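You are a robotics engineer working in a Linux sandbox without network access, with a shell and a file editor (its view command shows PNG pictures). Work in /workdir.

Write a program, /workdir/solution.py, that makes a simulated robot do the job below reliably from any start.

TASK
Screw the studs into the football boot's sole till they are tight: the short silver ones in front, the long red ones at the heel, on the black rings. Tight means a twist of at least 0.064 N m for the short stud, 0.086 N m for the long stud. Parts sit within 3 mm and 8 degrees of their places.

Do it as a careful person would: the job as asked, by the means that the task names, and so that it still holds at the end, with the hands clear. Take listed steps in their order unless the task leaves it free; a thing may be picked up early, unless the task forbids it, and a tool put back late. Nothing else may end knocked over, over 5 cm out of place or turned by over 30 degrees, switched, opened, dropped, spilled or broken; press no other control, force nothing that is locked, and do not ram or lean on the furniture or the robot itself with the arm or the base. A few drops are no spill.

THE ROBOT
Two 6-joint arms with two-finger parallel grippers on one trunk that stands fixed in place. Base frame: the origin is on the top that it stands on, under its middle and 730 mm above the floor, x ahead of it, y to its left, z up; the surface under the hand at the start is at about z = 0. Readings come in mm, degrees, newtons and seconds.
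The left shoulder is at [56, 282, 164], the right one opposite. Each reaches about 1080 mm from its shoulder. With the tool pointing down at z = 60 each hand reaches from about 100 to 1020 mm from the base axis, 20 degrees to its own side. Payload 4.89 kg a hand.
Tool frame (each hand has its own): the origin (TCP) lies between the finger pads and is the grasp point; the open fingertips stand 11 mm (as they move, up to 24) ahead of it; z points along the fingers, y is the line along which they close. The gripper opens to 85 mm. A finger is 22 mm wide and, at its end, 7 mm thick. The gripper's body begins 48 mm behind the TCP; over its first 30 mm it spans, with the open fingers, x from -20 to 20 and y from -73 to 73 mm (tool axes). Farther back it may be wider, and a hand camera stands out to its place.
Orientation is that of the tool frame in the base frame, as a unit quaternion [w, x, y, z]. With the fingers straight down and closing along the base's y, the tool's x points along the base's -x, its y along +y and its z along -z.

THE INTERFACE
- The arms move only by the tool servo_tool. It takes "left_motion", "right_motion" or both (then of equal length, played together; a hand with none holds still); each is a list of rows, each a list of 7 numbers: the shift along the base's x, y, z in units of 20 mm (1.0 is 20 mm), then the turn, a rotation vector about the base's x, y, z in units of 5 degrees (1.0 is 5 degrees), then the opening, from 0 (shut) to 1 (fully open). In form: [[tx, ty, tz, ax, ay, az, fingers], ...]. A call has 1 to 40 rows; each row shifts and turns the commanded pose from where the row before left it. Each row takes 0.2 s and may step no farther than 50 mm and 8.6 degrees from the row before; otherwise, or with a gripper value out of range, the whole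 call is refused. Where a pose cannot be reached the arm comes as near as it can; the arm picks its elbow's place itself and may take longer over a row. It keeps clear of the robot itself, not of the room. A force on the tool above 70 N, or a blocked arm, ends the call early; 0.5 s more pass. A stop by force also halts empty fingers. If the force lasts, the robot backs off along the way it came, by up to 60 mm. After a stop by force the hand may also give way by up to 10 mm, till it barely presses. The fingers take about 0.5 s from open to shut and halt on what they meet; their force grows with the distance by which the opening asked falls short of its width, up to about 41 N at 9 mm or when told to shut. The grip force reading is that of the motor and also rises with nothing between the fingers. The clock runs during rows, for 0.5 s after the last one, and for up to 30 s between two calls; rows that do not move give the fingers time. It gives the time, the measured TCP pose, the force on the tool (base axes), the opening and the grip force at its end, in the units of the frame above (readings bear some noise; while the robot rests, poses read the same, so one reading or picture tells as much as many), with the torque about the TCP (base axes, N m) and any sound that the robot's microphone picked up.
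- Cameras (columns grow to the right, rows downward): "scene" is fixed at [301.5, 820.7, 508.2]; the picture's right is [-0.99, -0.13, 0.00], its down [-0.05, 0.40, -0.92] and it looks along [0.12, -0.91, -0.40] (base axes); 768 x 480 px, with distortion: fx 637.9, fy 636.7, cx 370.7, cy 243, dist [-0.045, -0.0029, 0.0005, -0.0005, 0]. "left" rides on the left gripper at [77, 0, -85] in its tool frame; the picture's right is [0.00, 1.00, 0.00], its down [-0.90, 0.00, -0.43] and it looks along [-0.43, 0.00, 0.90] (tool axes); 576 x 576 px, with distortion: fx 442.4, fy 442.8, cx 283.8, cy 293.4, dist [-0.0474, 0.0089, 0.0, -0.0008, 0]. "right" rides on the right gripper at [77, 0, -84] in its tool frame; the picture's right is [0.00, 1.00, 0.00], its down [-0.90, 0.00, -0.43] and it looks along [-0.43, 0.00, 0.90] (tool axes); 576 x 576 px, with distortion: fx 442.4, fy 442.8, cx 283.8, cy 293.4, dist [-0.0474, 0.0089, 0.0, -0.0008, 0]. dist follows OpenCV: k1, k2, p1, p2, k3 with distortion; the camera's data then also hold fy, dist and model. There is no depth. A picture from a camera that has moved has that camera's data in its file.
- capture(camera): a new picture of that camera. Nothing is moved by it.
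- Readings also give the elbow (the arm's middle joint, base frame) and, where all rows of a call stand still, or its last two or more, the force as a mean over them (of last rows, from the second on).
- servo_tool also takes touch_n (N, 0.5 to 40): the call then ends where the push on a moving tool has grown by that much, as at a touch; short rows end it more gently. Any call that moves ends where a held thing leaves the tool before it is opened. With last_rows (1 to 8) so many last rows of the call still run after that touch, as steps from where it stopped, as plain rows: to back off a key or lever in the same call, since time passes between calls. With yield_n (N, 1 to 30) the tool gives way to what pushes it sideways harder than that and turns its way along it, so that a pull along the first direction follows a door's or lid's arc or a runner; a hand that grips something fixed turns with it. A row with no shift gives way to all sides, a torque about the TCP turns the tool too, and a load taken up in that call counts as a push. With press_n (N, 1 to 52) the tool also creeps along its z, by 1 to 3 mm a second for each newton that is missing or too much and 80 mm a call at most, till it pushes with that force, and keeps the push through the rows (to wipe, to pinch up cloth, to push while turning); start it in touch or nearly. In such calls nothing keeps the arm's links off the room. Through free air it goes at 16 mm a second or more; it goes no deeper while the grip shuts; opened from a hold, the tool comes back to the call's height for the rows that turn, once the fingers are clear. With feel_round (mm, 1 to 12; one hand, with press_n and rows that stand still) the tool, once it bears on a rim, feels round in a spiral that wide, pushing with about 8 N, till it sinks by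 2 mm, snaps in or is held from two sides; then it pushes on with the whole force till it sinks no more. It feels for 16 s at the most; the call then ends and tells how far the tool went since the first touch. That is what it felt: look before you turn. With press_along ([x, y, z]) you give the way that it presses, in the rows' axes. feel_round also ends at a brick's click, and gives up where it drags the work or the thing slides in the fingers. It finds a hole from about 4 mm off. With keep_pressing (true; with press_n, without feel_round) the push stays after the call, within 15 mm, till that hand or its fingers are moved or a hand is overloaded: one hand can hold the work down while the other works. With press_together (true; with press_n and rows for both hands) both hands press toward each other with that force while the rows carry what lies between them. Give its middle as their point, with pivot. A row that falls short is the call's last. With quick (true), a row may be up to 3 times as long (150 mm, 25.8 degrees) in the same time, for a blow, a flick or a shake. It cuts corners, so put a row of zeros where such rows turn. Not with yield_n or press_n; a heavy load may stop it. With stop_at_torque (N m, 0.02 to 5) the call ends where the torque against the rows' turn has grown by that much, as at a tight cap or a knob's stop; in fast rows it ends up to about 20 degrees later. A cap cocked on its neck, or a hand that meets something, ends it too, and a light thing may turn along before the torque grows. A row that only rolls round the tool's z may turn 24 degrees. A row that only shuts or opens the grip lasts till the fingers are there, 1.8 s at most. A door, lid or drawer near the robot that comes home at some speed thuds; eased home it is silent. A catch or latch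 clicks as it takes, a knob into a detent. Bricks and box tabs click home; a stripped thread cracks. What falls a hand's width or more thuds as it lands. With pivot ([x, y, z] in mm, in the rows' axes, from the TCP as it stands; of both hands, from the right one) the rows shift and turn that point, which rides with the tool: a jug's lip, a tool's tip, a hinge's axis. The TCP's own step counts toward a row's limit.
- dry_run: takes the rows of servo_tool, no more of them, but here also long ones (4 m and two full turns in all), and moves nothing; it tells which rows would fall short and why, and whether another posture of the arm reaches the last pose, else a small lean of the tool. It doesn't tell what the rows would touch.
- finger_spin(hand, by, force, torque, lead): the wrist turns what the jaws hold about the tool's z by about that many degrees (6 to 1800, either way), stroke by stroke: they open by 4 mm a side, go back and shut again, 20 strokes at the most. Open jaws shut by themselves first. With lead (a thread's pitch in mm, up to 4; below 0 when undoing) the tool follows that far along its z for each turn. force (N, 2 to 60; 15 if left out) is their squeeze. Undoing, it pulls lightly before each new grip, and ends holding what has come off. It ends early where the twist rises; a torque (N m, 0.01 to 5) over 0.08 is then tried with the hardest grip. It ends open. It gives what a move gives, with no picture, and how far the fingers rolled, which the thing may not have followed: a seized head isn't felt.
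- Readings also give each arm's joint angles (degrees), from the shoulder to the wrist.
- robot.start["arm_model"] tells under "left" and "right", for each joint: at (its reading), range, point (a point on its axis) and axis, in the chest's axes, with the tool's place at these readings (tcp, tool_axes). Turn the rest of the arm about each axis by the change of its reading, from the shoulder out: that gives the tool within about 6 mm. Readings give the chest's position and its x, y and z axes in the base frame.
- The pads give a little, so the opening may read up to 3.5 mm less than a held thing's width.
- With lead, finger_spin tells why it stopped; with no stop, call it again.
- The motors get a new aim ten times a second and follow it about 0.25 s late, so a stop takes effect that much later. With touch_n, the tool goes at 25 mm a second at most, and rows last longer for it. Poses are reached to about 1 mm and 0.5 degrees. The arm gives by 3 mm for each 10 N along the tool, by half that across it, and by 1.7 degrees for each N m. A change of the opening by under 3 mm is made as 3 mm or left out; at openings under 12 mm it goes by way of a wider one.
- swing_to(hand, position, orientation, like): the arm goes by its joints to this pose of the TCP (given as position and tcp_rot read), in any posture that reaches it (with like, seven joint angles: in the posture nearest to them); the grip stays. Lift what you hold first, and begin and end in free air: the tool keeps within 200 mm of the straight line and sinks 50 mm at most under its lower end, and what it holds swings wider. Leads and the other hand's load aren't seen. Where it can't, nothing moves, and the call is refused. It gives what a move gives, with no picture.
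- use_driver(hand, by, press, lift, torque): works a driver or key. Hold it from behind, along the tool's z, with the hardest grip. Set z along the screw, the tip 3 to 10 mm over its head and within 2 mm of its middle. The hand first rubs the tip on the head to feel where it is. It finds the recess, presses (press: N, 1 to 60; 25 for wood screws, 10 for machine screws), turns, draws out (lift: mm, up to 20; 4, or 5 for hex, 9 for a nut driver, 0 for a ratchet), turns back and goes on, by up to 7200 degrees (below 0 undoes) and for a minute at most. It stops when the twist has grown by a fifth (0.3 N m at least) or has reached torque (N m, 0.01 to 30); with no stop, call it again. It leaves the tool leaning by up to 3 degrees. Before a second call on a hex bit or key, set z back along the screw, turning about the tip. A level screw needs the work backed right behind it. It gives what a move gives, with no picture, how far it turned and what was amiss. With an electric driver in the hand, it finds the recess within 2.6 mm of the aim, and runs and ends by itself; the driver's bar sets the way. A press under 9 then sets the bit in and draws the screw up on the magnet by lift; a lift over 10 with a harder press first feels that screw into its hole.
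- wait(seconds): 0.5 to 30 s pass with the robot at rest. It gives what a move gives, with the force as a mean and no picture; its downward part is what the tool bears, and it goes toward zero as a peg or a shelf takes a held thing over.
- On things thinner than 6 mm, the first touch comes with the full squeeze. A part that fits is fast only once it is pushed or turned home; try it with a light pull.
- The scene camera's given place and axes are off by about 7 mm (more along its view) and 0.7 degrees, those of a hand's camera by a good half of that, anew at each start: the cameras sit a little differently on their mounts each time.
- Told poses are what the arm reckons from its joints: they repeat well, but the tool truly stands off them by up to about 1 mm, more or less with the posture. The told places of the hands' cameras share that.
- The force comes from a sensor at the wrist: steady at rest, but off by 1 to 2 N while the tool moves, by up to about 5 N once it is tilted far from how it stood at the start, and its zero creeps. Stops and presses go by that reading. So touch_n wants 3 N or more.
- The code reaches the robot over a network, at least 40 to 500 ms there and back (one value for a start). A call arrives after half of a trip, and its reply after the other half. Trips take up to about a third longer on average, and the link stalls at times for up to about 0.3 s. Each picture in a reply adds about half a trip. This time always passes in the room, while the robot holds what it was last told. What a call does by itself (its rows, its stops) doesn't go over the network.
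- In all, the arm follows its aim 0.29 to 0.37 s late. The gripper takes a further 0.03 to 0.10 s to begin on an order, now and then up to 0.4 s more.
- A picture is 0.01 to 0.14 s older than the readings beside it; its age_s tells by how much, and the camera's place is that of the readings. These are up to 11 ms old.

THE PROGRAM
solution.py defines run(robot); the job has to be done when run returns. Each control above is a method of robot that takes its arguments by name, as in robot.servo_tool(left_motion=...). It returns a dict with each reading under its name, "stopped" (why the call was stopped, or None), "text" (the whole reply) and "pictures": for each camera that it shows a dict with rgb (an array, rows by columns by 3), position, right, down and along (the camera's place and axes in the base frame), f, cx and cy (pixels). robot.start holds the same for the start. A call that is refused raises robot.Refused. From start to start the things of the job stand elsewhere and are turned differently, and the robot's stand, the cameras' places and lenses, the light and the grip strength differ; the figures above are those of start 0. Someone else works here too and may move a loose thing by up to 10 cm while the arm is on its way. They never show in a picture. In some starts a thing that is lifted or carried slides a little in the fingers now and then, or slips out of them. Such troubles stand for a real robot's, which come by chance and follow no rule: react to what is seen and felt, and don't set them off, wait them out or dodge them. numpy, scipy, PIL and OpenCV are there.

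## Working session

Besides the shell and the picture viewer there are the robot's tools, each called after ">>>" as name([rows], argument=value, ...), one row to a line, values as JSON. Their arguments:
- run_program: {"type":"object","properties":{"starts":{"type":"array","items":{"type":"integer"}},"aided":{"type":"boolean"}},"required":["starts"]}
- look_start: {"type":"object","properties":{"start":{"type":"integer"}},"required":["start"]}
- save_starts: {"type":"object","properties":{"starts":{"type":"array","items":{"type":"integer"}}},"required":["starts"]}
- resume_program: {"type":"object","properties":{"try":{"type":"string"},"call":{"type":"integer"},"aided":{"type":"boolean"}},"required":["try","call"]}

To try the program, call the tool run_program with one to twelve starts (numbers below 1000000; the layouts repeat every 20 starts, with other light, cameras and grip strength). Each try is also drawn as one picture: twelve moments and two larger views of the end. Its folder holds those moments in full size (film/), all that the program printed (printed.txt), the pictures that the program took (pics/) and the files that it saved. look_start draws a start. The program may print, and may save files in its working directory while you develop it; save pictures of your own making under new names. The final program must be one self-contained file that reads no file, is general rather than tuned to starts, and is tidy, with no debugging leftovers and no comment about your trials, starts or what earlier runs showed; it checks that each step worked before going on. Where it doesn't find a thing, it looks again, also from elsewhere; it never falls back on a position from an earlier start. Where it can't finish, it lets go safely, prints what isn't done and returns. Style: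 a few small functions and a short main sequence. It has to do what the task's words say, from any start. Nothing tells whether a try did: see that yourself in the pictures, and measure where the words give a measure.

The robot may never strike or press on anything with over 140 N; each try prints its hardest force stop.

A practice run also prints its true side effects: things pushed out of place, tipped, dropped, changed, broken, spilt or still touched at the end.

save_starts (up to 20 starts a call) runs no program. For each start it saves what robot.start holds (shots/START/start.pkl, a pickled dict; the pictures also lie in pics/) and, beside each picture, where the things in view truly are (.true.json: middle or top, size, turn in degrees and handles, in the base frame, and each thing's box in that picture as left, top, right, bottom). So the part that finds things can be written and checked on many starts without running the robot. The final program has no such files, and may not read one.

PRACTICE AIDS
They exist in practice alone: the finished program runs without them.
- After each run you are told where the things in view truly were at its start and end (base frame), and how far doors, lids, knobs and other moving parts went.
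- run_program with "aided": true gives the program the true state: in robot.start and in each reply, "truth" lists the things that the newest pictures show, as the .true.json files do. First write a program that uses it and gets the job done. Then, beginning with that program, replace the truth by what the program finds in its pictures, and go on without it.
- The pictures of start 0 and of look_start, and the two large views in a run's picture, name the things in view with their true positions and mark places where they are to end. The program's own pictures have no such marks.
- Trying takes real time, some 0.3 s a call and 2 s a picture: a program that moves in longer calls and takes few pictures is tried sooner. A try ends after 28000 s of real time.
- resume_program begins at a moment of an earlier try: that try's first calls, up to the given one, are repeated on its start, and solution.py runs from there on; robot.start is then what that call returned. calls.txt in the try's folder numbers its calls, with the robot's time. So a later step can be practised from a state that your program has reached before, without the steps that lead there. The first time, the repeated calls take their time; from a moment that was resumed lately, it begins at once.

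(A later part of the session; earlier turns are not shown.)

>>> run_program(starts=[21,22,23,24,25,27,28,30], aided=true)

```text
start 21: the program ran to its end; ended at 87 s after 62 calls; force stops 0; side effects: none; picture: runs/012_start21/film.png
truly, at the start (base frame, mm): boot cradle middle [294.0, 213.0, 58.0], turned -33.0 degrees; spacer ring middle [280.0, -165.0, 26.0], turned -86.0 degrees; spacer ring middle [328.0, -162.0, 26.0], turned -86.0 degrees; short stud middle [271.0, -36.0, 20.0], turned -86.0 degrees; short stud middle [319.0, -32.0, 20.0], turned -86.0 degrees; short stud middle [274.0, -80.0, 20.0], turned -86.0 degrees; short stud middle [322.0, -76.0, 20.0], turned -86.0 degrees; long stud middle [277.0, -124.0, 22.0], turned -86.0 degrees; long stud middle [325.0, -120.0, 22.0], turned -86.0 degrees; boot stud leaflet middle [596.0, 71.0, 133.0], turned -93.0 degrees; pink t-shirt middle [649.0, 463.0, 46.0], its own corners (two of the hem, then the upper outer ends) [[747.0, 421.0, 2.0], [715.0, 440.0, 2.0], [746.0, 503.0, 31.0], [744.0, 489.0, 4.0]], the middle of its top edge [590.0, 485.0, 79.0], 12% lying open; stud block middle [299.0, -98.0, 14.0], turned -86.0 degrees
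truly, at the end (base frame, mm): boot cradle middle [294.0, 213.0, 58.0], turned -33.0 degrees; spacer ring middle [280.0, -165.0, 26.0], turned -86.0 degrees; spacer ring middle [328.0, -162.0, 26.0], turned -86.0 degrees; short stud middle [271.0, -37.0, 20.0], turned -86.0 degrees; short stud middle [319.0, -33.0, 20.0], turned -86.0 degrees; short stud middle [274.0, -80.0, 20.0], turned -86.0 degrees; short stud middle [322.0, -77.0, 20.0], turned -86.0 degrees; long stud middle [278.0, -124.0, 22.0], turned -86.0 degrees; long stud middle [325.0, -120.0, 22.0], turned -86.0 degrees; stud block middle [299.0, -98.0, 14.0], turned -86.0 degrees; boot stud leaflet middle [596.0, 71.0, 133.0], turned -93.0 degrees
 -0. ] F [0.0, 0.1, -0.7] T [0.0, 0.01, -0.02] op 16.0 34.8 j6 54.1
 r t 53.7 [276.8, -123.4, 189.8] [ 4.4 -0.5 -0. ] F [-0.9, -0.4, -0.5] T [0.06, -0.1, 0.0] op 16.0 35.0 j6 28.2
 r t 55.2 [277.2, -124.2, 68.4] [ 4.2 -0.3 -0. ] F [-0.2, -0.5, 0.1] T [0.09, -0.02, -0.01] op 16.0 34.6 j6 28.1
  INHAND held2 long stud [ 0.31  0.22 21.4 ] tilt 0 yaw -86.0
 r t 57.5 [277.7, -124.0, 43.7] [ 4.4 -0.5 -0. ] F [-0.1, 0.8, 0.0] T [-0.11, -0.02, -0.01] op 16.0 35.0 j6 28.1
 r t 59.2 [277.7, -124.0, 43.7] [ 4.4 -0.5 -0. ] F [0.2, 0.4, 0.3] T [-0.04, 0.02, 0.0] op 30.0 0.1 j6 28.1
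 r t 60.2 [277.9, -123.9, 83.6] [ 4.4 -0.5 -0. ] F [-0.3, 0.8, 0.1] T [-0.1, -0.02, -0.02] op 30.0 0.2 j6 28.1
 r t 61.9 [329.7, -124.9, 250.4] [0.  0.3 0.1] F [-0.1, 0.3, 0.3] T [-0.03, -0.02, -0.04] op 30.0 0.1 j6 27.9
 r t 64.4 [271.3, -36.5, 74.8] [ 0.  -0.1 -0.5] F [0.6, -0.1, -0.6] T [0.0, 0.09, -0.01] op 30.0 0.1 j6 43.5
 r t 65.9 [271.3, -35.5, 66.1] [3.8 0.2 0.4] F [0.3, -0.5, 0.2] T [0.07, 0.03, -0.01] op 30.0 0.2 j6 39.5
 r t 67.7 [270.3, -36.2, 42.9] [3.7 0.1 0.3] F [-0.7, 0.0, 0.0] T [-0.01, -0.09, 0.0] op 30.0 0.1 j6 39.6
 r t 69.4 [270.2, -36.3, 43.0] [3.7 0.1 0.3] F [-0.9, -0.1, 0.6] T [0.03, -0.13, 0.0] op 16.0 35.2 j6 39.6
  INHAND held0 short stud [-0.86  0.11 23.  ] tilt 0 yaw -86.0
 r t 71.1 [270.9, -36.1, 57.7] [3.7 0.2 0.4] F [-0.8, 0.0, -0.1] T [-0.01, -0.09, -0.03] op 16.0 35.1 j6 39.5
 r t 72.6 [269.9, -36.2, 190.4] [3.7 0.1 0.3] F [-0.5, 0.5, -0.8] T [-0.06, -0.04, -0.02] op 16.0 35.0 j6 39.6
 r t 74.8 [294.3, 212.9, 189.5] [3.7 0.1 0.3] F [-0.9, 0.2, -0.4] T [-0.01, -0.12, -0.02] op 16.0 34.7 j6 54.4
 r t 76.3 [294.4, 212.2, 165.1] [3.7 0.1 0.3] F [-0.3, 0.3, 0.0] T [-0.04, -0.03, -0.01] op 16.0 35.2 j6 54.4
  INHAND held1 short stud [-0.63 -0.38 23.1 ] tilt 0 yaw -86.0
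 r t 77.8 [293.9, 213.4, 189.8] [3.7 0.1 0.3] F [-1.1, 0.1, -0.1] T [-0.01, -0.15, -0.01] op 16.0 35.1 j6 54.5
 r t 79.8 [270.7, -35.7, 189.0] [3.7 0.2 0.4] F [0.0, 0.0, 0.3] T [0.0, 0.02, -0.02] op 16.0 35.4 j6 39.5
 r t 81.3 [270.2, -36.4, 68.9] [3.7 0.1 0.3] F [-0.3, -0.4, 0.5] T [0.07, -0.03, -0.02] op 16.0 35.3 j6 39.6
  INHAND held2 short stud [-0.87  0.21 22.9 ] tilt 0 yaw -86.0
 r t 83.8 [270.5, -36.7, 43.4] [3.7 0.1 0.3] F [-0.2, 0.8, 0.4] T [-0.1, -0.01, 0.01] op 16.0 35.3 j6 39.5
 r t 85.5 [270.5, -36.7, 43.5] [3.7 0.1 0.3] F [0.0, 0.5, 0.3] T [-0.06, 0.01, 0.0] op 30.0 0.1 j6 39.5
 r t 86.6 [271.1, -36.5, 83.6] [3.7 0.1 0.5] F [-0.3, 0.4, -1.1] T [-0.06, -0.02, 0.0] op 30.0 0.0 j6 39.5

start 22: the program ran to its end; ended at 75 s after 61 calls; force stops 0; side effects: none; picture: runs/012_start22/film.png
truly, at the start (base frame, mm): boot cradle middle [380.0, 192.0, 58.0], turned 92.0 degrees; spacer ring middle [321.0, -216.0, 26.0], turned -90.0 degrees; spacer ring middle [369.0, -216.0, 26.0], turned -90.0 degrees; short stud middle [321.0, -86.0, 20.0], turned -90.0 degrees; short stud middle [369.0, -86.0, 20.0], turned -90.0 degrees; short stud middle [321.0, -130.0, 20.0], turned -90.0 degrees; short stud middle [369.0, -130.0, 20.0], turned -90.0 degrees; long stud middle [321.0, -174.0, 22.0], turned -90.0 degrees; long stud middle [369.0, -174.0, 22.0], turned -90.0 degrees; boot stud leaflet middle [629.0, -19.0, 133.0], turned -72.0 degrees; pink t-shirt middle [699.0, 413.0, 46.0], its own corners (two of the hem, then the upper outer ends) [[797.0, 371.0, 2.0], [765.0, 389.0, 2.0], [796.0, 453.0, 31.0], [794.0, 439.0, 4.0]], the middle of its top edge [640.0, 435.0, 79.0], 12% lying open; stud block middle [345.0, -150.0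, 14.0], turned -90.0 degrees
truly, at the end (base frame, mm): boot cradle middle [380.0, 192.0, 58.0], turned 92.0 degrees; spacer ring middle [378.0, 195.0, 114.0], turned -101.0 degrees; spacer ring middle [369.0, -216.0, 26.0], turned -90.0 degrees; short stud middle [321.0, -86.0, 20.0], turned -90.0 degrees; short stud middle [369.0, -86.0, 20.0], turned -90.0 degrees; short stud middle [321.0, -130.0, 20.0], turned -90.0 degrees; short stud middle [369.0, -130.0, 20.0], turned -90.0 degrees; long stud middle [322.0, -174.0, 22.0], turned -90.0 degrees; long stud middle [369.0, -174.0, 22.0], turned -90.0 degrees; stud block middle [345.0, -150.0, 14.0], turned -90.0 degrees; boot stud leaflet middle [629.0, -19.0, 133.0], turned -72.0 degrees
-0.   0.1] F [0.5, -0.3, -0.5] T [0.04, 0.07, -0.01] op 29.9 0.1 j6 20.9
     ['head pan, tilt: [2.0, 59.2]']
 r t 53.4 [329.3, -124.9, 249.4] [-0.1 -0.1  0.1] F [0.8, -0.7, -0.8] T [0.09, 0.1, -0.01] op 29.9 0.1 j6 28.1
     ['head pan, tilt: [2.0, 59.2]']
 r t 55.3 [321.1, -85.7, 75.2] [-0.1 -0.3 -0.2] F [0.7, -0.4, -0.1] T [0.05, 0.09, 0.0] op 29.9 0.1 j6 33.9
     ['head pan, tilt: [2.0, 59.2]']
 r t 56.4 [321.5, -85.7, 65.6] [-0.1  0.2 -0.2] F [0.0, -0.8, 0.0] T [0.12, 0.0, 0.01] op 29.9 0.0 j6 33.7
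     ['head pan, tilt: [2.0, 59.2]']
 r t 58.0 [321.3, -86.5, 43.0] [-0.1  0.2 -0.2] F [0.4, -0.5, 0.4] T [0.07, 0.05, 0.0] op 29.9 0.1 j6 33.7
     ['head pan, tilt: [2.0, 59.2]']
 r t 59.6 [321.3, -86.5, 43.1] [-0.1  0.2 -0.2] F [-0.1, -0.4, 0.9] T [0.06, -0.02, 0.0] op 15.8 40.1 j6 33.7
     ['head pan, tilt: [2.0, 59.2]']
  INHAND held0 short stud [ 0.21  0.59 23.1 ] tilt 0 yaw -90.0
 r t 60.9 [321.0, -86.7, 58.3] [-0.1  0.2 -0.2] F [0.2, -0.6, -0.2] T [0.08, 0.02, -0.02] op 15.8 39.4 j6 33.7
     ['head pan, tilt: [2.0, 59.2]']
 r t 62.2 [320.8, -85.9, 189.9] [-0.1  0.2 -0.2] F [0.0, -0.5, -0.6] T [0.06, 0.0, -0.01] op 15.8 39.7 j6 33.7
     ['head pan, tilt: [2.0, 59.2]']
 r t 64.4 [380.1, 192.2, 189.7] [-0.1  0.2 -0.2] F [0.6, -1.2, 0.1] T [0.16, 0.07, 0.0] op 15.8 39.9 j6 51.3
     ['head pan, tilt: [2.0, 59.2]']
 r t 65.7 [380.1, 192.1, 165.3] [-0.1  0.2 -0.2] F [0.1, -0.9, -0.3] T [0.12, 0.01, 0.01] op 15.8 40.1 j6 51.3
     ['head pan, tilt: [2.0, 59.2]']
  INHAND held1 short stud [ 0.01 -0.01 23.3 ] tilt 0 yaw -90.0
 r t 66.8 [380.2, 191.8, 190.2] [-0.1  0.2 -0.2] F [-0.2, -0.2, -1.6] T [0.01, -0.03, -0.02] op 15.8 39.9 j6 51.3
     ['head pan, tilt: [2.0, 59.2]']
 r t 69.0 [320.5, -86.5, 189.3] [-0.1  0.2 -0.1] F [-0.1, 0.2, -0.7] T [-0.05, -0.01, 0.0] op 15.8 39.5 j6 33.7
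     ['head pan, tilt: [2.0, 59.2]']
 r t 70.3 [321.7, -86.3, 69.0] [-0.1  0.2 -0.2] F [0.5, -0.4, 0.0] T [0.04, 0.05, 0.02] op 15.8 40.0 j6 33.7
     ['head pan, tilt: [2.0, 59.2]']
  INHAND held2 short stud [ 0.61  0.39 23.  ] tilt 0 yaw -90.0
 r t 72.4 [321.6, -86.1, 43.3] [-0.1  0.2 -0.2] F [0.4, -0.6, 0.1] T [0.08, 0.05, 0.0] op 15.8 39.6 j6 33.7
     ['head pan, tilt: [2.0, 59.2]']
 r t 73.9 [321.5, -86.1, 43.2] [-0.1  0.2 -0.2] F [0.5, -0.6, 0.1] T [0.08, 0.06, 0.01] op 29.9 0.1 j6 33.7
     ['head pan, tilt: [2.0, 59.2]']
 r t 74.9 [320.8, -86.4, 83.6] [-0.1  0.2 -0.2] F [0.3, -0.3, -1.2] T [0.03, 0.04, -0.02] op 29.9 0.1 j6 33.7
     ['head pan, tilt: [2.0, 59.2]']

start 23: the program ran to its end; ended at 91 s after 61 calls; force stops 0; side effects: none; picture: runs/012_start23/film.png
truly, at the start (base frame, mm): boot cradle middle [307.0, 187.0, 58.0], turned -140.0 degrees; spacer ring middle [321.0, -166.0, 26.0], turned -90.0 degrees; spacer ring middle [369.0, -166.0, 26.0], turned -90.0 degrees; short stud middle [321.0, -36.0, 20.0], turned -90.0 degrees; short stud middle [369.0, -36.0, 20.0], turned -90.0 degrees; short stud middle [321.0, -80.0, 20.0], turned -90.0 degrees; short stud middle [369.0, -80.0, 20.0], turned -90.0 degrees; long stud middle [321.0, -124.0, 22.0], turned -90.0 degrees; long stud middle [369.0, -124.0, 22.0], turned -90.0 degrees; boot stud leaflet middle [673.0, -18.0, 133.0], turned -86.0 degrees; pink t-shirt middle [699.0, 463.0, 46.0], its own corners (two of the hem, then the upper outer ends) [[797.0, 421.0, 2.0], [765.0, 439.0, 2.0], [796.0, 503.0, 31.0], [794.0, 489.0, 4.0]], the middle of its top edge [640.0, 485.0, 79.0], 12% lying open; stud block middle [345.0, -100.0, 14.0], turned -90.0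 degrees
truly, at the end (base frame, mm): boot cradle middle [307.0, 187.0, 58.0], turned -140.0 degrees; spacer ring middle [317.0, -143.0, 18.0], turned 82.0 degrees; spacer ring middle [369.0, -166.0, 26.0], turned -90.0 degrees; short stud middle [321.0, -35.0, 20.0], turned -90.0 degrees; short stud middle [369.0, -36.0, 20.0], turned -90.0 degrees; short stud middle [321.0, -80.0, 20.0], turned -90.0 degrees; short stud middle [369.0, -80.0, 20.0], turned -90.0 degrees; long stud middle [321.0, -123.0, 22.0], turned -90.0 degrees; long stud middle [369.0, -124.0, 22.0], turned -90.0 degrees; stud block middle [345.0, -99.0, 14.0], turned -90.0 degrees; boot stud leaflet middle [673.0, -18.0, 133.0], turned -86.0 degrees
T [0.06, -0.05, 0.0] op 15.9 21.5 j6 55.6
 r t 54.7 [320.9, -124.3, 189.2] [ 0.3 -0.1  0.5] F [0.1, -0.1, -0.2] T [0.01, 0.01, 0.0] op 15.9 22.0 j6 28.1
 r t 56.3 [321.5, -124.0, 70.6] [ 0.3 -0.   0.3] F [-0.3, 0.0, 0.1] T [0.0, -0.05, 0.0] op 15.9 21.9 j6 28.2
  INHAND held2 long stud [ 0.5  -0.13 22.6 ] tilt 0 yaw -90.0
 r t 59.1 [321.6, -123.1, 45.2] [ 0.3 -0.   0.3] F [-0.6, -0.9, 0.2] T [0.06, -0.06, 0.01] op 15.9 21.2 j6 28.3
 r t 60.9 [321.7, -123.1, 45.2] [ 0.3 -0.   0.3] F [-0.3, -0.2, 0.1] T [0.03, -0.05, 0.0] op 29.9 0.1 j6 28.3
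 r t 62.1 [321.5, -123.2, 84.6] [ 0.3 -0.1  0.3] F [-0.1, -0.3, -0.7] T [0.03, 0.0, 0.0] op 29.9 0.1 j6 28.3
 r t 63.9 [329.9, -125.2, 250.0] [-0.2 -0.3  0. ] F [-0.4, 0.4, -0.6] T [-0.03, -0.06, -0.01] op 29.9 0.1 j6 28.2
 r t 66.7 [320.5, -35.4, 74.9] [0.2 0.5 0. ] F [-0.3, -0.7, 0.0] T [0.1, -0.05, 0.01] op 29.9 0.1 j6 38.7
 r t 68.4 [320.9, -36.5, 66.8] [-0.2 -0.1  0.3] F [-0.1, -0.4, 0.4] T [0.06, -0.01, 0.01] op 29.9 0.1 j6 39.0
 r t 70.4 [322.0, -35.9, 42.9] [-0.2 -0.1  0.3] F [-0.4, 0.1, 0.0] T [-0.01, -0.07, 0.0] op 29.9 0.1 j6 39.0
 r t 72.2 [322.0, -35.9, 43.0] [-0.2 -0.3 -0.1] F [-0.8, -0.1, 0.4] T [0.01, -0.14, -0.01] op 15.9 22.1 j6 39.3
  INHAND held0 short stud [ 1.14 -0.06 22.99] tilt 0 yaw -90.0
 r t 74.2 [321.7, -36.0, 58.2] [-0.2 -0.3 -0.1] F [-0.4, -0.4, -0.7] T [0.08, -0.07, -0.01] op 15.9 21.9 j6 39.3
 r t 75.8 [320.8, -35.9, 189.4] [-0.2 -0.2 -0.2] F [-0.6, -0.4, -0.4] T [0.07, -0.09, -0.01] op 15.9 22.1 j6 39.4
 r t 77.8 [306.3, 187.1, 190.2] [-0.2 -0.2 -0.2] F [-0.3, -0.2, -0.7] T [0.03, -0.05, 0.0] op 15.9 21.4 j6 56.4
 r t 79.4 [307.1, 186.5, 164.8] [-0.2 -0.2 -0.2] F [0.0, -0.1, 0.1] T [0.02, 0.0, 0.0] op 15.9 21.9 j6 56.3
  INHAND held1 short stud [ 1.19  0.59 22.79] tilt 0 yaw -90.0
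 r t 81.2 [307.3, 187.2, 189.4] [-0.2 -0.2 -0.2] F [0.0, -0.3, -0.8] T [0.05, 0.0, -0.01] op 15.9 22.3 j6 56.3
 r t 83.2 [320.0, -35.3, 189.9] [-0.2 -0.2 -0.1] F [0.1, 0.5, -0.5] T [-0.07, 0.01, 0.02] op 15.9 21.5 j6 39.5
 r t 84.8 [323.0, -36.0, 68.2] [-0.2 -0.2 -0.2] F [-0.6, 0.2, -0.7] T [0.0, -0.1, 0.02] op 15.9 21.8 j6 39.2
  INHAND held2 short stud [ 1.09  0.09 23.2 ] tilt 0 yaw -90.0
 r t 87.4 [321.6, -35.7, 44.4] [-0.2 -0.2 -0.2] F [0.2, -0.2, 0.0] T [0.05, 0.02, -0.01] op 15.9 21.7 j6 39.3
 r t 89.2 [321.7, -35.7, 44.3] [-0.2 -0.2 -0.2] F [0.0, -0.1, 0.1] T [0.03, 0.0, 0.0] op 29.9 0.1 j6 39.3
 r t 90.4 [321.8, -35.7, 83.6] [-0.2 -0.2 -0.1] F [-0.2, 0.0, -1.2] T [0.01, -0.03, -0.01] op 29.9 0.0 j6 39.3

start 24: the program ran to its end; ended at 90 s after 62 calls; force stops 0; side effects: none; picture: runs/012_start24/film.png
truly, at the start (base frame, mm): boot cradle middle [307.0, 191.0, 58.0], turned -144.0 degrees; spacer ring middle [330.0, -165.0, 26.0], turned -90.0 degrees; spacer ring middle [378.0, -165.0, 26.0], turned -90.0 degrees; short stud middle [330.0, -35.0, 20.0], turned -90.0 degrees; short stud middle [378.0, -35.0, 20.0], turned -90.0 degrees; short stud middle [330.0, -79.0, 20.0], turned -90.0 degrees; short stud middle [378.0, -79.0, 20.0], turned -90.0 degrees; long stud middle [330.0, -123.0, 22.0], turned -90.0 degrees; long stud middle [378.0, -123.0, 22.0], turned -90.0 degrees; boot stud leaflet middle [615.0, 33.0, 133.0], turned -100.0 degrees
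truly, at the end (base frame, mm): boot cradle middle [307.0, 191.0, 58.0], turned -144.0 degrees; spacer ring middle [378.0, -165.0, 26.0], turned -90.0 degrees; short stud middle [331.0, -35.0, 20.0], turned -90.0 degrees; short stud middle [378.0, -35.0, 20.0], turned -90.0 degrees; short stud middle [330.0, -79.0, 20.0], turned -90.0 degrees; short stud middle [378.0, -79.0, 20.0], turned -90.0 degrees; long stud middle [329.0, -123.0, 22.0], turned -90.0 degrees; long stud middle [378.0, -123.0, 22.0], turned -90.0 degrees; stud block middle [354.0, -99.0, 14.0], turned -90.0 degrees; boot stud leaflet middle [615.0, 33.0, 133.0], turned -100.0 degrees
15.9 33.4 j6 28.3
 r t 57.0 [330.0, -123.3, 68.2] [ 0.  -0.1  0. ] F [-0.3, -0.4, 0.1] T [0.07, -0.06, 0.01] op 15.9 33.6 j6 28.3
  INHAND held2 long stud [ 0.04  0.3  21.2 ] tilt 0 yaw -90.0
 r t 59.5 [329.8, -123.3, 42.9] [ 0.  -0.1  0. ] F [-0.2, -0.1, -0.5] T [0.01, -0.03, 0.03] op 15.9 33.7 j6 28.3
 r t 61.2 [329.7, -123.4, 42.8] [ 0.  -0.1  0. ] F [-0.3, -0.1, -0.5] T [0.01, -0.05, 0.03] op 30.0 0.1 j6 28.3
 r t 62.4 [329.7, -123.3, 82.4] [ 0.  -0.1  0. ] F [0.2, -0.9, -0.7] T [0.13, 0.02, 0.0] op 30.0 0.1 j6 28.3
 r t 64.1 [329.2, -125.3, 250.4] [ 0.  -0.1  0. ] F [-0.3, -1.0, -1.1] T [0.15, -0.03, 0.0] op 30.0 0.1 j6 28.0
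 r t 66.6 [331.2, -34.9, 74.9] [ 0.   0.  -0.1] F [0.2, -0.3, -0.5] T [0.04, 0.01, 0.01] op 30.0 0.1 j6 38.4
 r t 68.2 [330.2, -35.1, 66.0] [ 0.  -0.1  0. ] F [0.6, -0.8, -0.5] T [0.12, 0.09, 0.02] op 30.0 0.0 j6 38.4
 r t 70.0 [329.6, -35.2, 43.1] [0. 0. 0.] F [-0.5, -0.2, -0.5] T [0.02, -0.07, 0.01] op 30.0 0.0 j6 38.5
 r t 71.8 [329.5, -35.1, 43.2] [0.  0.  0.3] F [-0.5, -0.1, -0.5] T [0.02, -0.07, 0.0] op 15.9 33.1 j6 38.4
  INHAND held0 short stud [-0.5  -0.04 23.2 ] tilt 0 yaw -90.0
 r t 73.5 [329.6, -34.8, 57.6] [0.  0.  0.3] F [-0.2, -0.5, -1.0] T [0.07, -0.03, -0.01] op 15.9 33.7 j6 38.4
 r t 75.1 [329.8, -35.3, 189.8] [0.  0.  0.3] F [0.2, 0.1, -0.5] T [-0.02, 0.04, 0.0] op 15.9 33.3 j6 38.3
 r t 77.2 [307.3, 191.4, 190.5] [0.  0.1 0.3] F [0.2, 0.5, -0.3] T [-0.05, 0.04, 0.01] op 15.9 33.6 j6 56.2
 r t 78.8 [307.0, 190.4, 164.5] [0.  0.  0.3] F [-0.7, -0.9, -1.1] T [0.13, -0.1, 0.02] op 15.9 34.2 j6 56.2
  INHAND held1 short stud [-1.    0.46 23.5 ] tilt 0 yaw -90.0
 r t 80.3 [306.6, 191.5, 189.8] [0.  0.1 0.3] F [0.2, 0.4, -0.8] T [-0.07, 0.01, 0.0] op 15.9 34.0 j6 56.3
 r t 82.5 [330.2, -35.6, 189.8] [0.  0.  0.3] F [-0.9, -0.3, -0.2] T [0.04, -0.1, 0.01] op 15.9 33.1 j6 38.2
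 r t 84.0 [329.7, -35.0, 69.0] [0.  0.  0.3] F [0.2, -0.2, 0.0] T [0.03, 0.01, 0.01] op 15.9 33.7 j6 38.3
  INHAND held2 short stud [-0.3  -0.15 25.  ] tilt 0 yaw -90.0
 r t 86.8 [330.0, -35.1, 44.9] [0.  0.  0.3] F [0.2, -0.2, 0.6] T [0.06, 0.0, 0.01] op 15.9 33.9 j6 38.3
     ["stopped in row 6 (right hand): the force on the tool changed by as much as was asked; the commanded pose now lies on the row's line, as far along as the tool got"]
 r t 88.5 [330.0, -35.1, 44.9] [0.  0.  0.3] F [0.1, -0.5, 0.3] T [0.06, 0.01, 0.02] op 30.0 0.0 j6 38.3
 r t 89.9 [329.7, -35.2, 85.1] [0.  0.  0.3] F [0.4, -0.1, -0.6] T [0.01, 0.05, 0.0] op 30.0 0.1 j6 38.3

start 25: the program crashed; ended at 33 s after 23 calls; force stops 0; side effects: none; picture: runs/012_start25/film.png
truly, at the start (base frame, mm): boot cradle middle [238.0, 80.0, 58.0], turned -158.0 degrees; spacer ring middle [271.0, -216.0, 26.0], turned -90.0 degrees; spacer ring middle [319.0, -216.0, 26.0], turned -90.0 degrees; short stud middle [319.0, -86.0, 20.0], turned -90.0 degrees; short stud middle [319.0, -130.0, 20.0], turned -90.0 degrees; long stud middle [271.0, -174.0, 22.0], turned -90.0 degrees; long stud middle [319.0, -174.0, 22.0], turned -90.0 degrees; boot stud leaflet middle [629.0, -57.0, 133.0], turned -94.0 degrees
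truly, at the end (base frame, mm): 
park l t 5.2 [64.7, 179.3, 620.0] [-33.2   0.   -0.4] F [0.0, 0.1, 0.3] T [-0.02, -0.01, 0.0] op 85.3 0.1 j6 21.5
[54.7, -21.0, 0.0, 60.8, 40.0, 89.7, 21.5]
 r t 8.0 [329.8, -125.9, 299.6] [-0.1  0.   0. ] F [0.1, -0.2, 0.1] T [0.04, -0.01, 0.0] op 36.4 0.0 j6 28.0
 r t 9.3 [330.7, -124.8, 250.6] [-0.1  0.1 -0. ] F [0.1, 0.4, 0.6] T [-0.06, -0.01, -0.01] op 36.4 0.0 j6 28.0
 r t 11.8 [270.9, -215.5, 74.4] [ 0.3 -0.2  0.1] F [-0.2, 0.2, 0.2] T [-0.02, -0.05, 0.0] op 36.4 0.1 j6 16.6
 r t 13.2 [271.4, -216.3, 66.3] [-0.1 -0.1  0. ] F [-0.1, 0.0, 0.7] T [0.01, -0.03, 0.0] op 36.4 0.1 j6 16.9
 r t 14.9 [270.6, -215.6, 48.2] [-0.1 -0.1  0. ] F [-0.2, 0.3, 0.5] T [-0.03, -0.02, 0.02] op 36.4 0.0 j6 17.1
 r t 16.6 [270.7, -215.5, 48.3] [-0.1  0.5 -0.1] F [-0.2, 0.1, 0.8] T [-0.01, -0.04, 0.02] op 22.1 35.8 j6 17.1
  INHAND held0 spacer ring [-0.48 -0.45 22.3 ] tilt 0 yaw -90.0
 r t 18.2 [270.5, -215.7, 63.0] [-0.1  0.5 -0.1] F [0.0, 0.1, -0.6] T [-0.01, -0.02, 0.0] op 22.1 35.8 j6 17.1
 r t 19.7 [271.4, -216.2, 189.6] [-0.1  0.5 -0.1] F [0.0, 0.3, -0.3] T [-0.03, -0.02, -0.01] op 22.1 35.3 j6 17.0
 r t 21.9 [237.2, 79.4, 190.3] [-0.1  0.3 -0.6] F [0.2, 0.2, 0.1] T [0.01, 0.0, 0.01] op 0.0 25.2 j6 55.9
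     ['heard: thud', 'stopped in row 7 (right hand): the held thing left the tool; the commanded pose is now the measured one']
 r t 23.4 [237.8, 80.3, 164.8] [-0.1  0.3 -0.3] F [0.3, 0.0, 0.2] T [0.02, 0.04, 0.0] op 0.0 26.1 j6 55.9
 r t 24.9 [238.1, 79.3, 189.8] [-0.1  0.3 -0.3] F [-0.2, 0.3, -0.3] T [-0.03, -0.05, 0.02] op 0.0 26.2 j6 55.8
 r t 27.2 [270.7, -215.2, 189.3] [-0.1  0.3 -0.1] F [-0.3, 0.3, 0.3] T [-0.04, -0.02, 0.0] op 0.0 26.0 j6 17.1
 r t 28.7 [271.0, -216.1, 74.5] [-0.1  0.5 -0.5] F [0.0, 0.3, -0.1] T [-0.03, -0.02, 0.02] op 0.0 26.0 j6 17.2
!!LOST
 r t 31.0 [271.1, -216.3, 189.6] [-0.1  0.2 -0.3] F [0.1, 0.3, -0.5] T [-0.02, -0.01, 0.01] op 0.0 26.2 j6 17.2
 r t 32.5 [329.6, -124.4, 249.6] [-0.1  0.1 -0.5] F [-0.2, 0.1, -0.3] T [0.0, -0.06, 0.01] op 29.9 0.2 j6 28.4
Traceback (most recent call last):
  File "solution.py", line 75, in run
    A.move([p[0],p[1],75],DOWN,step=48,hold=1)
            ~^^^
TypeError: 'NoneType' object is not subscriptable

start 27: the program ran to its end; ended at 94 s after 62 calls; force stops 0; side effects: none; picture: runs/012_start27/film.png
truly, at the start (base frame, mm): boot cradle middle [242.0, 233.0, 58.0], turned -149.0 degrees; spacer ring middle [259.0, -162.0, 26.0], turned -91.0 degrees; spacer ring middle [307.0, -163.0, 26.0], turned -91.0 degrees; short stud middle [261.0, -32.0, 20.0], turned -91.0 degrees; short stud middle [309.0, -33.0, 20.0], turned -91.0 degrees; short stud middle [260.0, -76.0, 20.0], turned -91.0 degrees; short stud middle [308.0, -77.0, 20.0], turned -91.0 degrees; long stud middle [260.0, -120.0, 22.0], turned -91.0 degrees; long stud middle [308.0, -121.0, 22.0], turned -91.0 degrees; boot stud leaflet middle [615.0, 63.0, 133.0], turned -83.0 degrees; pink t-shirt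 middle [649.0, 464.0, 46.0], its own corners (two of the hem, then the upper outer ends) [[747.0, 421.0, 2.0], [715.0, 440.0, 2.0], [745.0, 503.0, 31.0], [744.0, 490.0, 4.0]], the middle of its top edge [590.0, 485.0, 79.0], 12% lying open; stud block middle [284.0, -96.0, 14.0], turned -91.0 degrees
truly, at the end (base frame, mm): boot cradle middle [242.0, 233.0, 58.0], turned -149.0 degrees; spacer ring middle [307.0, -163.0, 26.0], turned -91.0 degrees; short stud middle [261.0, -33.0, 20.0], turned -91.0 degrees; short stud middle [309.0, -33.0, 20.0], turned -91.0 degrees; short stud middle [260.0, -76.0, 20.0], turned -91.0 degrees; short stud middle [308.0, -77.0, 20.0], turned -91.0 degrees; long stud middle [259.0, -120.0, 22.0], turned -91.0 degrees; long stud middle [308.0, -121.0, 22.0], turned -91.0 degrees; stud block middle [284.0, -96.0, 14.0], turned -91.0 degrees; boot stud leaflet middle [615.0, 63.0, 133.0], turned -83.0 degrees
1, -0.2] T [-0.01, 0.02, 0.0] op 16.0 29.8 j6 64.1
 r t 58.1 [259.9, -120.8, 189.9] [-1.1  0.2  0.2] F [0.1, 0.0, -0.3] T [-0.02, 0.04, 0.01] op 16.0 29.6 j6 35.3
 r t 59.7 [260.3, -118.7, 69.1] [-1.1  0.1  0.2] F [0.2, -0.7, 0.0] T [0.1, 0.04, 0.01] op 16.0 29.7 j6 35.6
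  INHAND held2 long stud [ 0.25 -0.39 21.1 ] tilt 0 yaw -91.0
 r t 62.4 [259.0, -119.6, 43.9] [-1.1  0.1  0.2] F [0.6, -0.3, -0.1] T [0.03, 0.02, 0.02] op 16.0 30.2 j6 35.6
 r t 64.1 [259.0, -119.6, 43.9] [-1.1  0.1  0.2] F [0.2, -0.4, 0.0] T [0.07, 0.04, 0.02] op 30.1 0.1 j6 35.6
 r t 65.5 [258.9, -119.6, 83.8] [-1.1  0.1  0.2] F [-0.2, -0.3, -0.1] T [0.03, -0.02, -0.01] op 30.1 0.1 j6 35.6
 r t 67.3 [330.4, -125.5, 249.4] [0. 0. 0.] F [0.0, 0.2, -0.2] T [-0.05, 0.0, 0.01] op 30.1 0.1 j6 27.9
 r t 69.9 [261.1, -31.9, 75.0] [ 0.   0.  -0.1] F [-0.1, -0.1, 0.4] T [0.02, -0.01, 0.01] op 30.1 0.0 j6 44.8
 r t 71.6 [261.4, -31.8, 65.7] [-1.  -0.  -0.1] F [-0.1, -0.2, 0.0] T [0.03, 0.0, 0.02] op 30.1 0.0 j6 45.8
 r t 73.5 [260.6, -31.9, 43.3] [-1.  -0.  -0.1] F [0.0, 0.3, 0.4] T [-0.05, -0.01, 0.02] op 30.1 0.0 j6 45.8
 r t 75.5 [260.6, -31.9, 43.3] [-1.  -0.  -0.1] F [-0.4, 0.2, 0.4] T [-0.04, -0.06, 0.02] op 16.0 29.5 j6 45.8
  INHAND held0 short stud [-0.4  -0.05 23.3 ] tilt 0 yaw -91.0
 r t 77.3 [260.6, -32.0, 58.2] [-1.  -0.  -0.1] F [-0.1, -0.6, -0.1] T [0.08, 0.0, -0.01] op 16.0 30.3 j6 45.8
 r t 78.9 [260.8, -31.7, 189.8] [-1.  0.  0.] F [-0.3, 0.0, -0.5] T [-0.01, -0.04, 0.0] op 16.0 29.8 j6 45.8
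 r t 81.1 [241.6, 232.5, 188.9] [-1.  -0.  -0.1] F [-0.4, -0.3, -0.1] T [0.05, -0.06, 0.01] op 16.0 29.7 j6 64.0
 r t 82.7 [243.2, 233.0, 165.9] [-1.  -0.  -0.1] F [-0.3, -0.4, 0.4] T [0.05, -0.03, 0.02] op 16.0 29.9 j6 64.0
  INHAND held1 short stud [-0.8   0.06 23.9 ] tilt 0 yaw -91.0
 r t 84.4 [241.5, 233.1, 190.4] [-1.  -0.  -0.1] F [0.0, -0.2, -0.4] T [0.02, 0.0, 0.0] op 16.0 29.8 j6 64.1
 r t 86.6 [261.0, -32.4, 189.3] [-1.  0.  0.] F [0.1, 0.1, -0.1] T [-0.02, 0.03, 0.01] op 16.0 29.9 j6 45.8
 r t 88.2 [260.1, -31.3, 68.7] [-1.  -0.  -0.1] F [-0.1, -0.2, 0.6] T [0.01, -0.01, 0.01] op 16.0 29.9 j6 45.9
  INHAND held2 short stud [-0.91 -0.64 23.7 ] tilt 0 yaw -91.0
 r t 90.6 [261.1, -32.2, 43.6] [-1.  -0.1  0. ] F [-0.4, 0.3, 0.4] T [0.0, -0.06, 0.01] op 16.0 29.4 j6 45.8
 r t 92.4 [261.0, -32.2, 43.6] [-1.  -0.1  0. ] F [-0.3, 0.0, 0.3] T [-0.01, -0.02, 0.02] op 30.1 0.1 j6 45.8
 r t 93.6 [261.1, -31.7, 83.7] [-1.  -0.1  0. ] F [-0.4, -0.6, -0.1] T [0.07, -0.05, 0.0] op 30.1 0.1 j6 45.8

start 28: the program ran to its end; ended at 90 s after 62 calls; force stops 0; side effects: none; picture: runs/012_start28/film.png
truly, at the start (base frame, mm): boot cradle middle [314.0, 192.0, 58.0], turned 50.0 degrees; spacer ring middle [271.0, -216.0, 26.0], turned -90.0 degrees; spacer ring middle [319.0, -216.0, 26.0], turned -90.0 degrees; short stud middle [271.0, -86.0, 20.0], turned -90.0 degrees; short stud middle [319.0, -86.0, 20.0], turned -90.0 degrees; short stud middle [271.0, -130.0, 20.0], turned -90.0 degrees; short stud middle [319.0, -130.0, 20.0], turned -90.0 degrees; long stud middle [271.0, -174.0, 22.0], turned -90.0 degrees; long stud middle [319.0, -174.0, 22.0], turned -90.0 degrees; boot stud leaflet middle [627.0, -58.0, 133.0], turned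 -73.0 degrees; pink t-shirt middle [649.0, 413.0, 46.0], its own corners (two of the hem, then the upper outer ends) [[747.0, 371.0, 2.0], [715.0, 390.0, 2.0], [746.0, 453.0, 31.0], [744.0, 439.0, 4.0]], the middle of its top edge [590.0, 435.0, 79.0], 12% lying open; stud block middle [295.0, -150.0, 14.0], turned -90.0 degrees
truly, at the end (base frame, mm): boot cradle middle [314.0, 192.0, 58.0], turned 50.0 degrees; spacer ring middle [271.0, -215.0, 26.0], turned -90.0 degrees; spacer ring middle [319.0, -216.0, 26.0], turned -90.0 degrees; short stud middle [271.0, -85.0, 20.0], turned -90.0 degrees; short stud middle [319.0, -86.0, 20.0], turned -90.0 degrees; short stud middle [271.0, -130.0, 20.0], turned -90.0 degrees; short stud middle [319.0, -130.0, 20.0], turned -90.0 degrees; long stud middle [271.0, -173.0, 22.0], turned -90.0 degrees; long stud middle [319.0, -174.0, 22.0], turned -90.0 degrees; stud block middle [295.0, -150.0, 14.0], turned -90.0 degrees; boot stud leaflet middle [627.0, -58.0, 133.0], turned -73.0 degrees
 -0.02, 0.0] op 16.0 36.0 j6 55.8
 r t 56.2 [271.2, -174.2, 189.7] [-0.   0.1 -0.3] F [0.1, 0.4, 0.1] T [-0.06, 0.03, -0.01] op 16.0 36.2 j6 25.1
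 r t 57.8 [270.5, -174.0, 69.3] [-0.   0.2 -0.5] F [-0.1, 0.0, 0.0] T [-0.03, -0.03, 0.0] op 16.0 36.1 j6 25.2
  INHAND held2 long stud [-0.59  0.17 21.3 ] tilt 0 yaw -90.0
 r t 60.1 [271.4, -173.8, 44.1] [-0.   0.2 -0.5] F [-0.4, 0.1, 0.4] T [-0.03, -0.07, 0.01] op 16.0 36.3 j6 25.2
 r t 61.8 [271.3, -173.8, 44.1] [-0.   0.2 -0.5] F [-0.5, -0.4, 0.2] T [0.05, -0.08, 0.01] op 30.0 0.0 j6 25.1
 r t 62.9 [271.6, -173.9, 84.5] [-0.   0.1 -0.2] F [-0.1, 0.1, -0.7] T [-0.02, 0.0, 0.02] op 30.0 0.0 j6 25.1
 r t 64.6 [330.3, -124.9, 250.2] [ 0.  -0.1 -0.3] F [-0.6, -0.2, -0.4] T [0.01, -0.09, 0.01] op 30.0 0.1 j6 28.1
 r t 66.9 [270.7, -86.8, 75.0] [0.  0.1 0.3] F [0.1, -0.2, -0.5] T [0.02, -0.01, 0.02] op 30.0 0.0 j6 37.6
 r t 68.5 [271.1, -85.7, 65.7] [ 0.  -0.2  0. ] F [0.1, 0.2, 0.2] T [-0.06, 0.02, 0.0] op 30.0 0.2 j6 38.0
 r t 70.3 [270.9, -86.4, 42.8] [-0.  -0.1  0.1] F [0.0, 0.2, -0.2] T [-0.02, 0.01, 0.0] op 30.0 0.1 j6 37.9
 r t 72.0 [271.0, -86.4, 42.9] [-0.  -0.1  0.1] F [0.0, 0.2, 0.0] T [-0.01, 0.01, 0.01] op 16.0 35.5 j6 37.9
  INHAND held0 short stud [ 0.05  0.35 22.9 ] tilt 0 yaw -90.0
 r t 73.7 [271.1, -86.1, 57.9] [-0.  -0.1  0.1] F [-0.2, 0.3, -0.1] T [-0.05, -0.04, 0.0] op 16.0 35.7 j6 37.9
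 r t 75.2 [270.9, -85.9, 190.0] [-0.  -0.1  0.1] F [-0.1, 0.0, -0.5] T [-0.01, -0.03, 0.0] op 16.0 36.4 j6 37.9
 r t 77.5 [313.9, 192.2, 190.0] [-0.  -0.1  0.1] F [0.1, 0.0, -0.5] T [-0.02, 0.0, 0.01] op 16.0 36.1 j6 55.8
 r t 79.0 [315.0, 191.3, 165.3] [-0.  -0.1  0.1] F [-0.1, 0.2, -0.2] T [-0.03, -0.02, 0.01] op 16.0 35.2 j6 55.7
  INHAND held1 short stud [ 0.05  0.65 23.3 ] tilt 0 yaw -90.0
 r t 80.5 [313.4, 192.4, 189.8] [-0.  -0.1  0.1] F [-0.3, 0.1, -0.1] T [-0.03, -0.06, 0.01] op 16.0 35.8 j6 55.9
 r t 82.9 [270.8, -85.7, 189.4] [-0.  -0.1  0.1] F [-0.3, 0.5, -0.3] T [-0.09, -0.04, 0.02] op 16.0 35.9 j6 37.9
 r t 84.4 [271.2, -87.4, 68.6] [-0.  -0.1  0.1] F [0.0, 0.0, 0.1] T [-0.02, -0.03, 0.01] op 16.0 36.1 j6 37.7
  INHAND held2 short stud [ 0.25  0.35 23.6 ] tilt 0 yaw -90.0
 r t 87.0 [271.2, -86.1, 42.9] [ 0.  -0.1  0. ] F [-0.2, -0.4, 0.0] T [0.05, -0.05, 0.02] op 16.0 36.5 j6 37.9
 r t 88.7 [271.3, -86.0, 42.8] [-0.  -0.1  0.1] F [-0.4, 0.0, -0.2] T [-0.01, -0.09, 0.01] op 30.0 0.0 j6 37.9
 r t 89.8 [271.6, -85.9, 83.0] [-0.  -0.2  0.1] F [-0.2, 0.2, -0.4] T [-0.04, -0.05, 0.01] op 30.0 0.0 j6 37.9

start 30: the program ran to its end; ended at 94 s after 62 calls; force stops 0; side effects: none; picture: runs/012_start30/film.png
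truly, at the start (base frame, mm): boot cradle middle [293.0, 200.0, 58.0], turned -173.0 degrees; spacer ring middle [271.0, -216.0, 26.0], turned -90.0 degrees; spacer ring middle [319.0, -216.0, 26.0], turned -90.0 degrees; short stud middle [271.0, -86.0, 20.0], turned -90.0 degrees; short stud middle [319.0, -86.0, 20.0], turned -90.0 degrees; short stud middle [271.0, -130.0, 20.0], turned -90.0 degrees; short stud middle [319.0, -130.0, 20.0], turned -90.0 degrees; long stud middle [271.0, -174.0, 22.0], turned -90.0 degrees; long stud middle [319.0, -174.0, 22.0], turned -90.0 degrees; boot stud leaflet middle [655.0, 28.0, 133.0], turned -102.0 degrees; pink t-shirt middle [649.0, 413.0, 46.0], its own corners (two of the hem, then the upper outer ends) [[747.0, 371.0, 2.0], [715.0, 390.0, 2.0], [746.0, 453.0, 31.0], [744.0, 439.0, 4.0]], the middle of its top edge [590.0, 435.0, 79.0], 12% lying open
truly, at the end (base frame, mm): boot cradle middle [293.0, 200.0, 58.0], turned -173.0 degrees; spacer ring middle [272.0, -216.0, 26.0], turned -90.0 degrees; spacer ring middle [319.0, -216.0, 26.0], turned -90.0 degrees; short stud middle [271.0, -86.0, 20.0], turned -90.0 degrees; short stud middle [319.0, -86.0, 20.0], turned -90.0 degrees; short stud middle [271.0, -130.0, 20.0], turned -90.0 degrees; short stud middle [319.0, -130.0, 20.0], turned -90.0 degrees; long stud middle [271.0, -174.0, 22.0], turned -89.0 degrees; long stud middle [319.0, -174.0, 22.0], turned -90.0 degrees; stud block middle [295.0, -150.0, 14.0], turned -90.0 degrees; boot stud leaflet middle [655.0, 28.0, 133.0], turned -102.0 degrees
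 -0.11, 0.0] op 16.0 27.6 j6 57.3
 r t 58.6 [270.2, -173.3, 189.4] [ 0.3  0.2 -0.2] F [-0.4, 0.3, -0.2] T [-0.05, -0.04, 0.0] op 16.0 27.6 j6 24.8
 r t 60.1 [271.7, -174.0, 69.0] [ 0.3  0.2 -0.2] F [-0.1, 0.8, -0.4] T [-0.11, 0.0, 0.0] op 16.0 27.7 j6 24.6
  INHAND held2 long stud [ 0.62  0.09 21.  ] tilt 0 yaw -90.0
 r t 62.8 [271.0, -173.8, 43.9] [ 0.3  0.2 -0.2] F [-1.1, -0.4, -0.2] T [0.06, -0.15, 0.0] op 16.0 28.1 j6 24.6
 r t 64.5 [270.9, -173.8, 43.9] [ 0.3  0.2 -0.2] F [-0.7, 0.0, 0.1] T [0.01, -0.09, 0.02] op 30.1 0.0 j6 24.6
 r t 65.8 [270.7, -174.0, 83.8] [ 0.3  0.1 -0.2] F [-0.3, -0.5, -0.3] T [0.06, -0.03, 0.0] op 30.1 0.0 j6 24.6
 r t 67.6 [330.6, -125.0, 250.1] [-0.1  0.1  0.3] F [-1.0, 0.0, -0.4] T [0.0, -0.15, 0.0] op 30.1 0.0 j6 27.8
 r t 70.0 [270.9, -86.4, 75.1] [-0.1 -0.2 -0.1] F [-0.4, -0.4, 0.2] T [0.06, -0.04, 0.01] op 30.1 0.1 j6 38.1
 r t 71.6 [270.5, -85.2, 64.8] [-0.1  0.3 -0.2] F [-0.5, -0.1, 0.4] T [0.03, -0.06, 0.0] op 30.1 0.1 j6 38.1
 r t 73.4 [270.7, -86.3, 43.7] [-0.1  0.3 -0.2] F [-0.2, -0.1, 0.0] T [0.02, -0.01, 0.01] op 30.1 0.0 j6 38.0
 r t 75.2 [270.7, -86.3, 43.9] [-0.1  0.3 -0.2] F [-0.1, 0.0, 0.3] T [0.02, -0.02, 0.01] op 16.0 27.9 j6 38.0
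  INHAND held0 short stud [-0.44  0.4  23.9 ] tilt 0 yaw -90.0
 r t 77.1 [270.8, -86.4, 59.1] [-0.1  0.3 -0.2] F [0.2, 0.3, -1.3] T [-0.04, 0.04, 0.0] op 16.0 27.2 j6 38.0
 r t 78.7 [271.6, -85.9, 189.5] [-0.1  0.3 -0.2] F [-0.5, 0.0, 0.0] T [0.01, -0.06, 0.01] op 16.0 27.7 j6 38.0
 r t 81.0 [292.0, 199.9, 189.9] [-0.1  0.3 -0.2] F [-0.5, -0.8, -0.4] T [0.13, -0.06, 0.02] op 16.0 27.7 j6 57.9
 r t 82.5 [294.0, 199.7, 165.2] [-0.1  0.3 -0.2] F [-0.2, 0.1, -0.6] T [0.0, -0.02, 0.02] op 16.0 28.0 j6 57.7
  INHAND held1 short stud [-0.14  0.39 23.2 ] tilt 0 yaw -90.0
 r t 84.2 [293.1, 199.8, 190.1] [-0.1  0.3 -0.2] F [-0.4, 0.2, -0.8] T [-0.03, -0.05, -0.01] op 16.0 27.6 j6 57.8
 r t 86.5 [270.2, -85.7, 189.5] [-0.1  0.3 -0.2] F [-1.0, 0.5, -0.5] T [-0.06, -0.12, 0.01] op 16.0 27.1 j6 38.1
 r t 88.0 [271.0, -86.0, 69.9] [-0.1  0.3 -0.2] F [0.0, 0.0, -0.2] T [-0.02, 0.02, 0.01] op 16.0 27.9 j6 38.0
  INHAND held2 short stud [-1.14  0.1  23.89] tilt 0 yaw -90.0
 r t 90.7 [271.1, -86.1, 43.9] [-0.1  0.3 -0.2] F [-0.6, 0.5, 0.0] T [-0.08, -0.06, 0.02] op 16.0 27.6 j6 38.0
 r t 92.4 [271.1, -86.1, 44.0] [-0.1  0.3 -0.2] F [-0.8, 0.2, 0.5] T [-0.04, -0.1, 0.02] op 30.1 0.0 j6 38.0
 r t 93.5 [270.6, -86.5, 83.1] [-0.1  0.2 -0.1] F [-0.5, -0.1, 0.1] T [0.02, -0.06, 0.0] op 30.1 0.0 j6 38.0
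```

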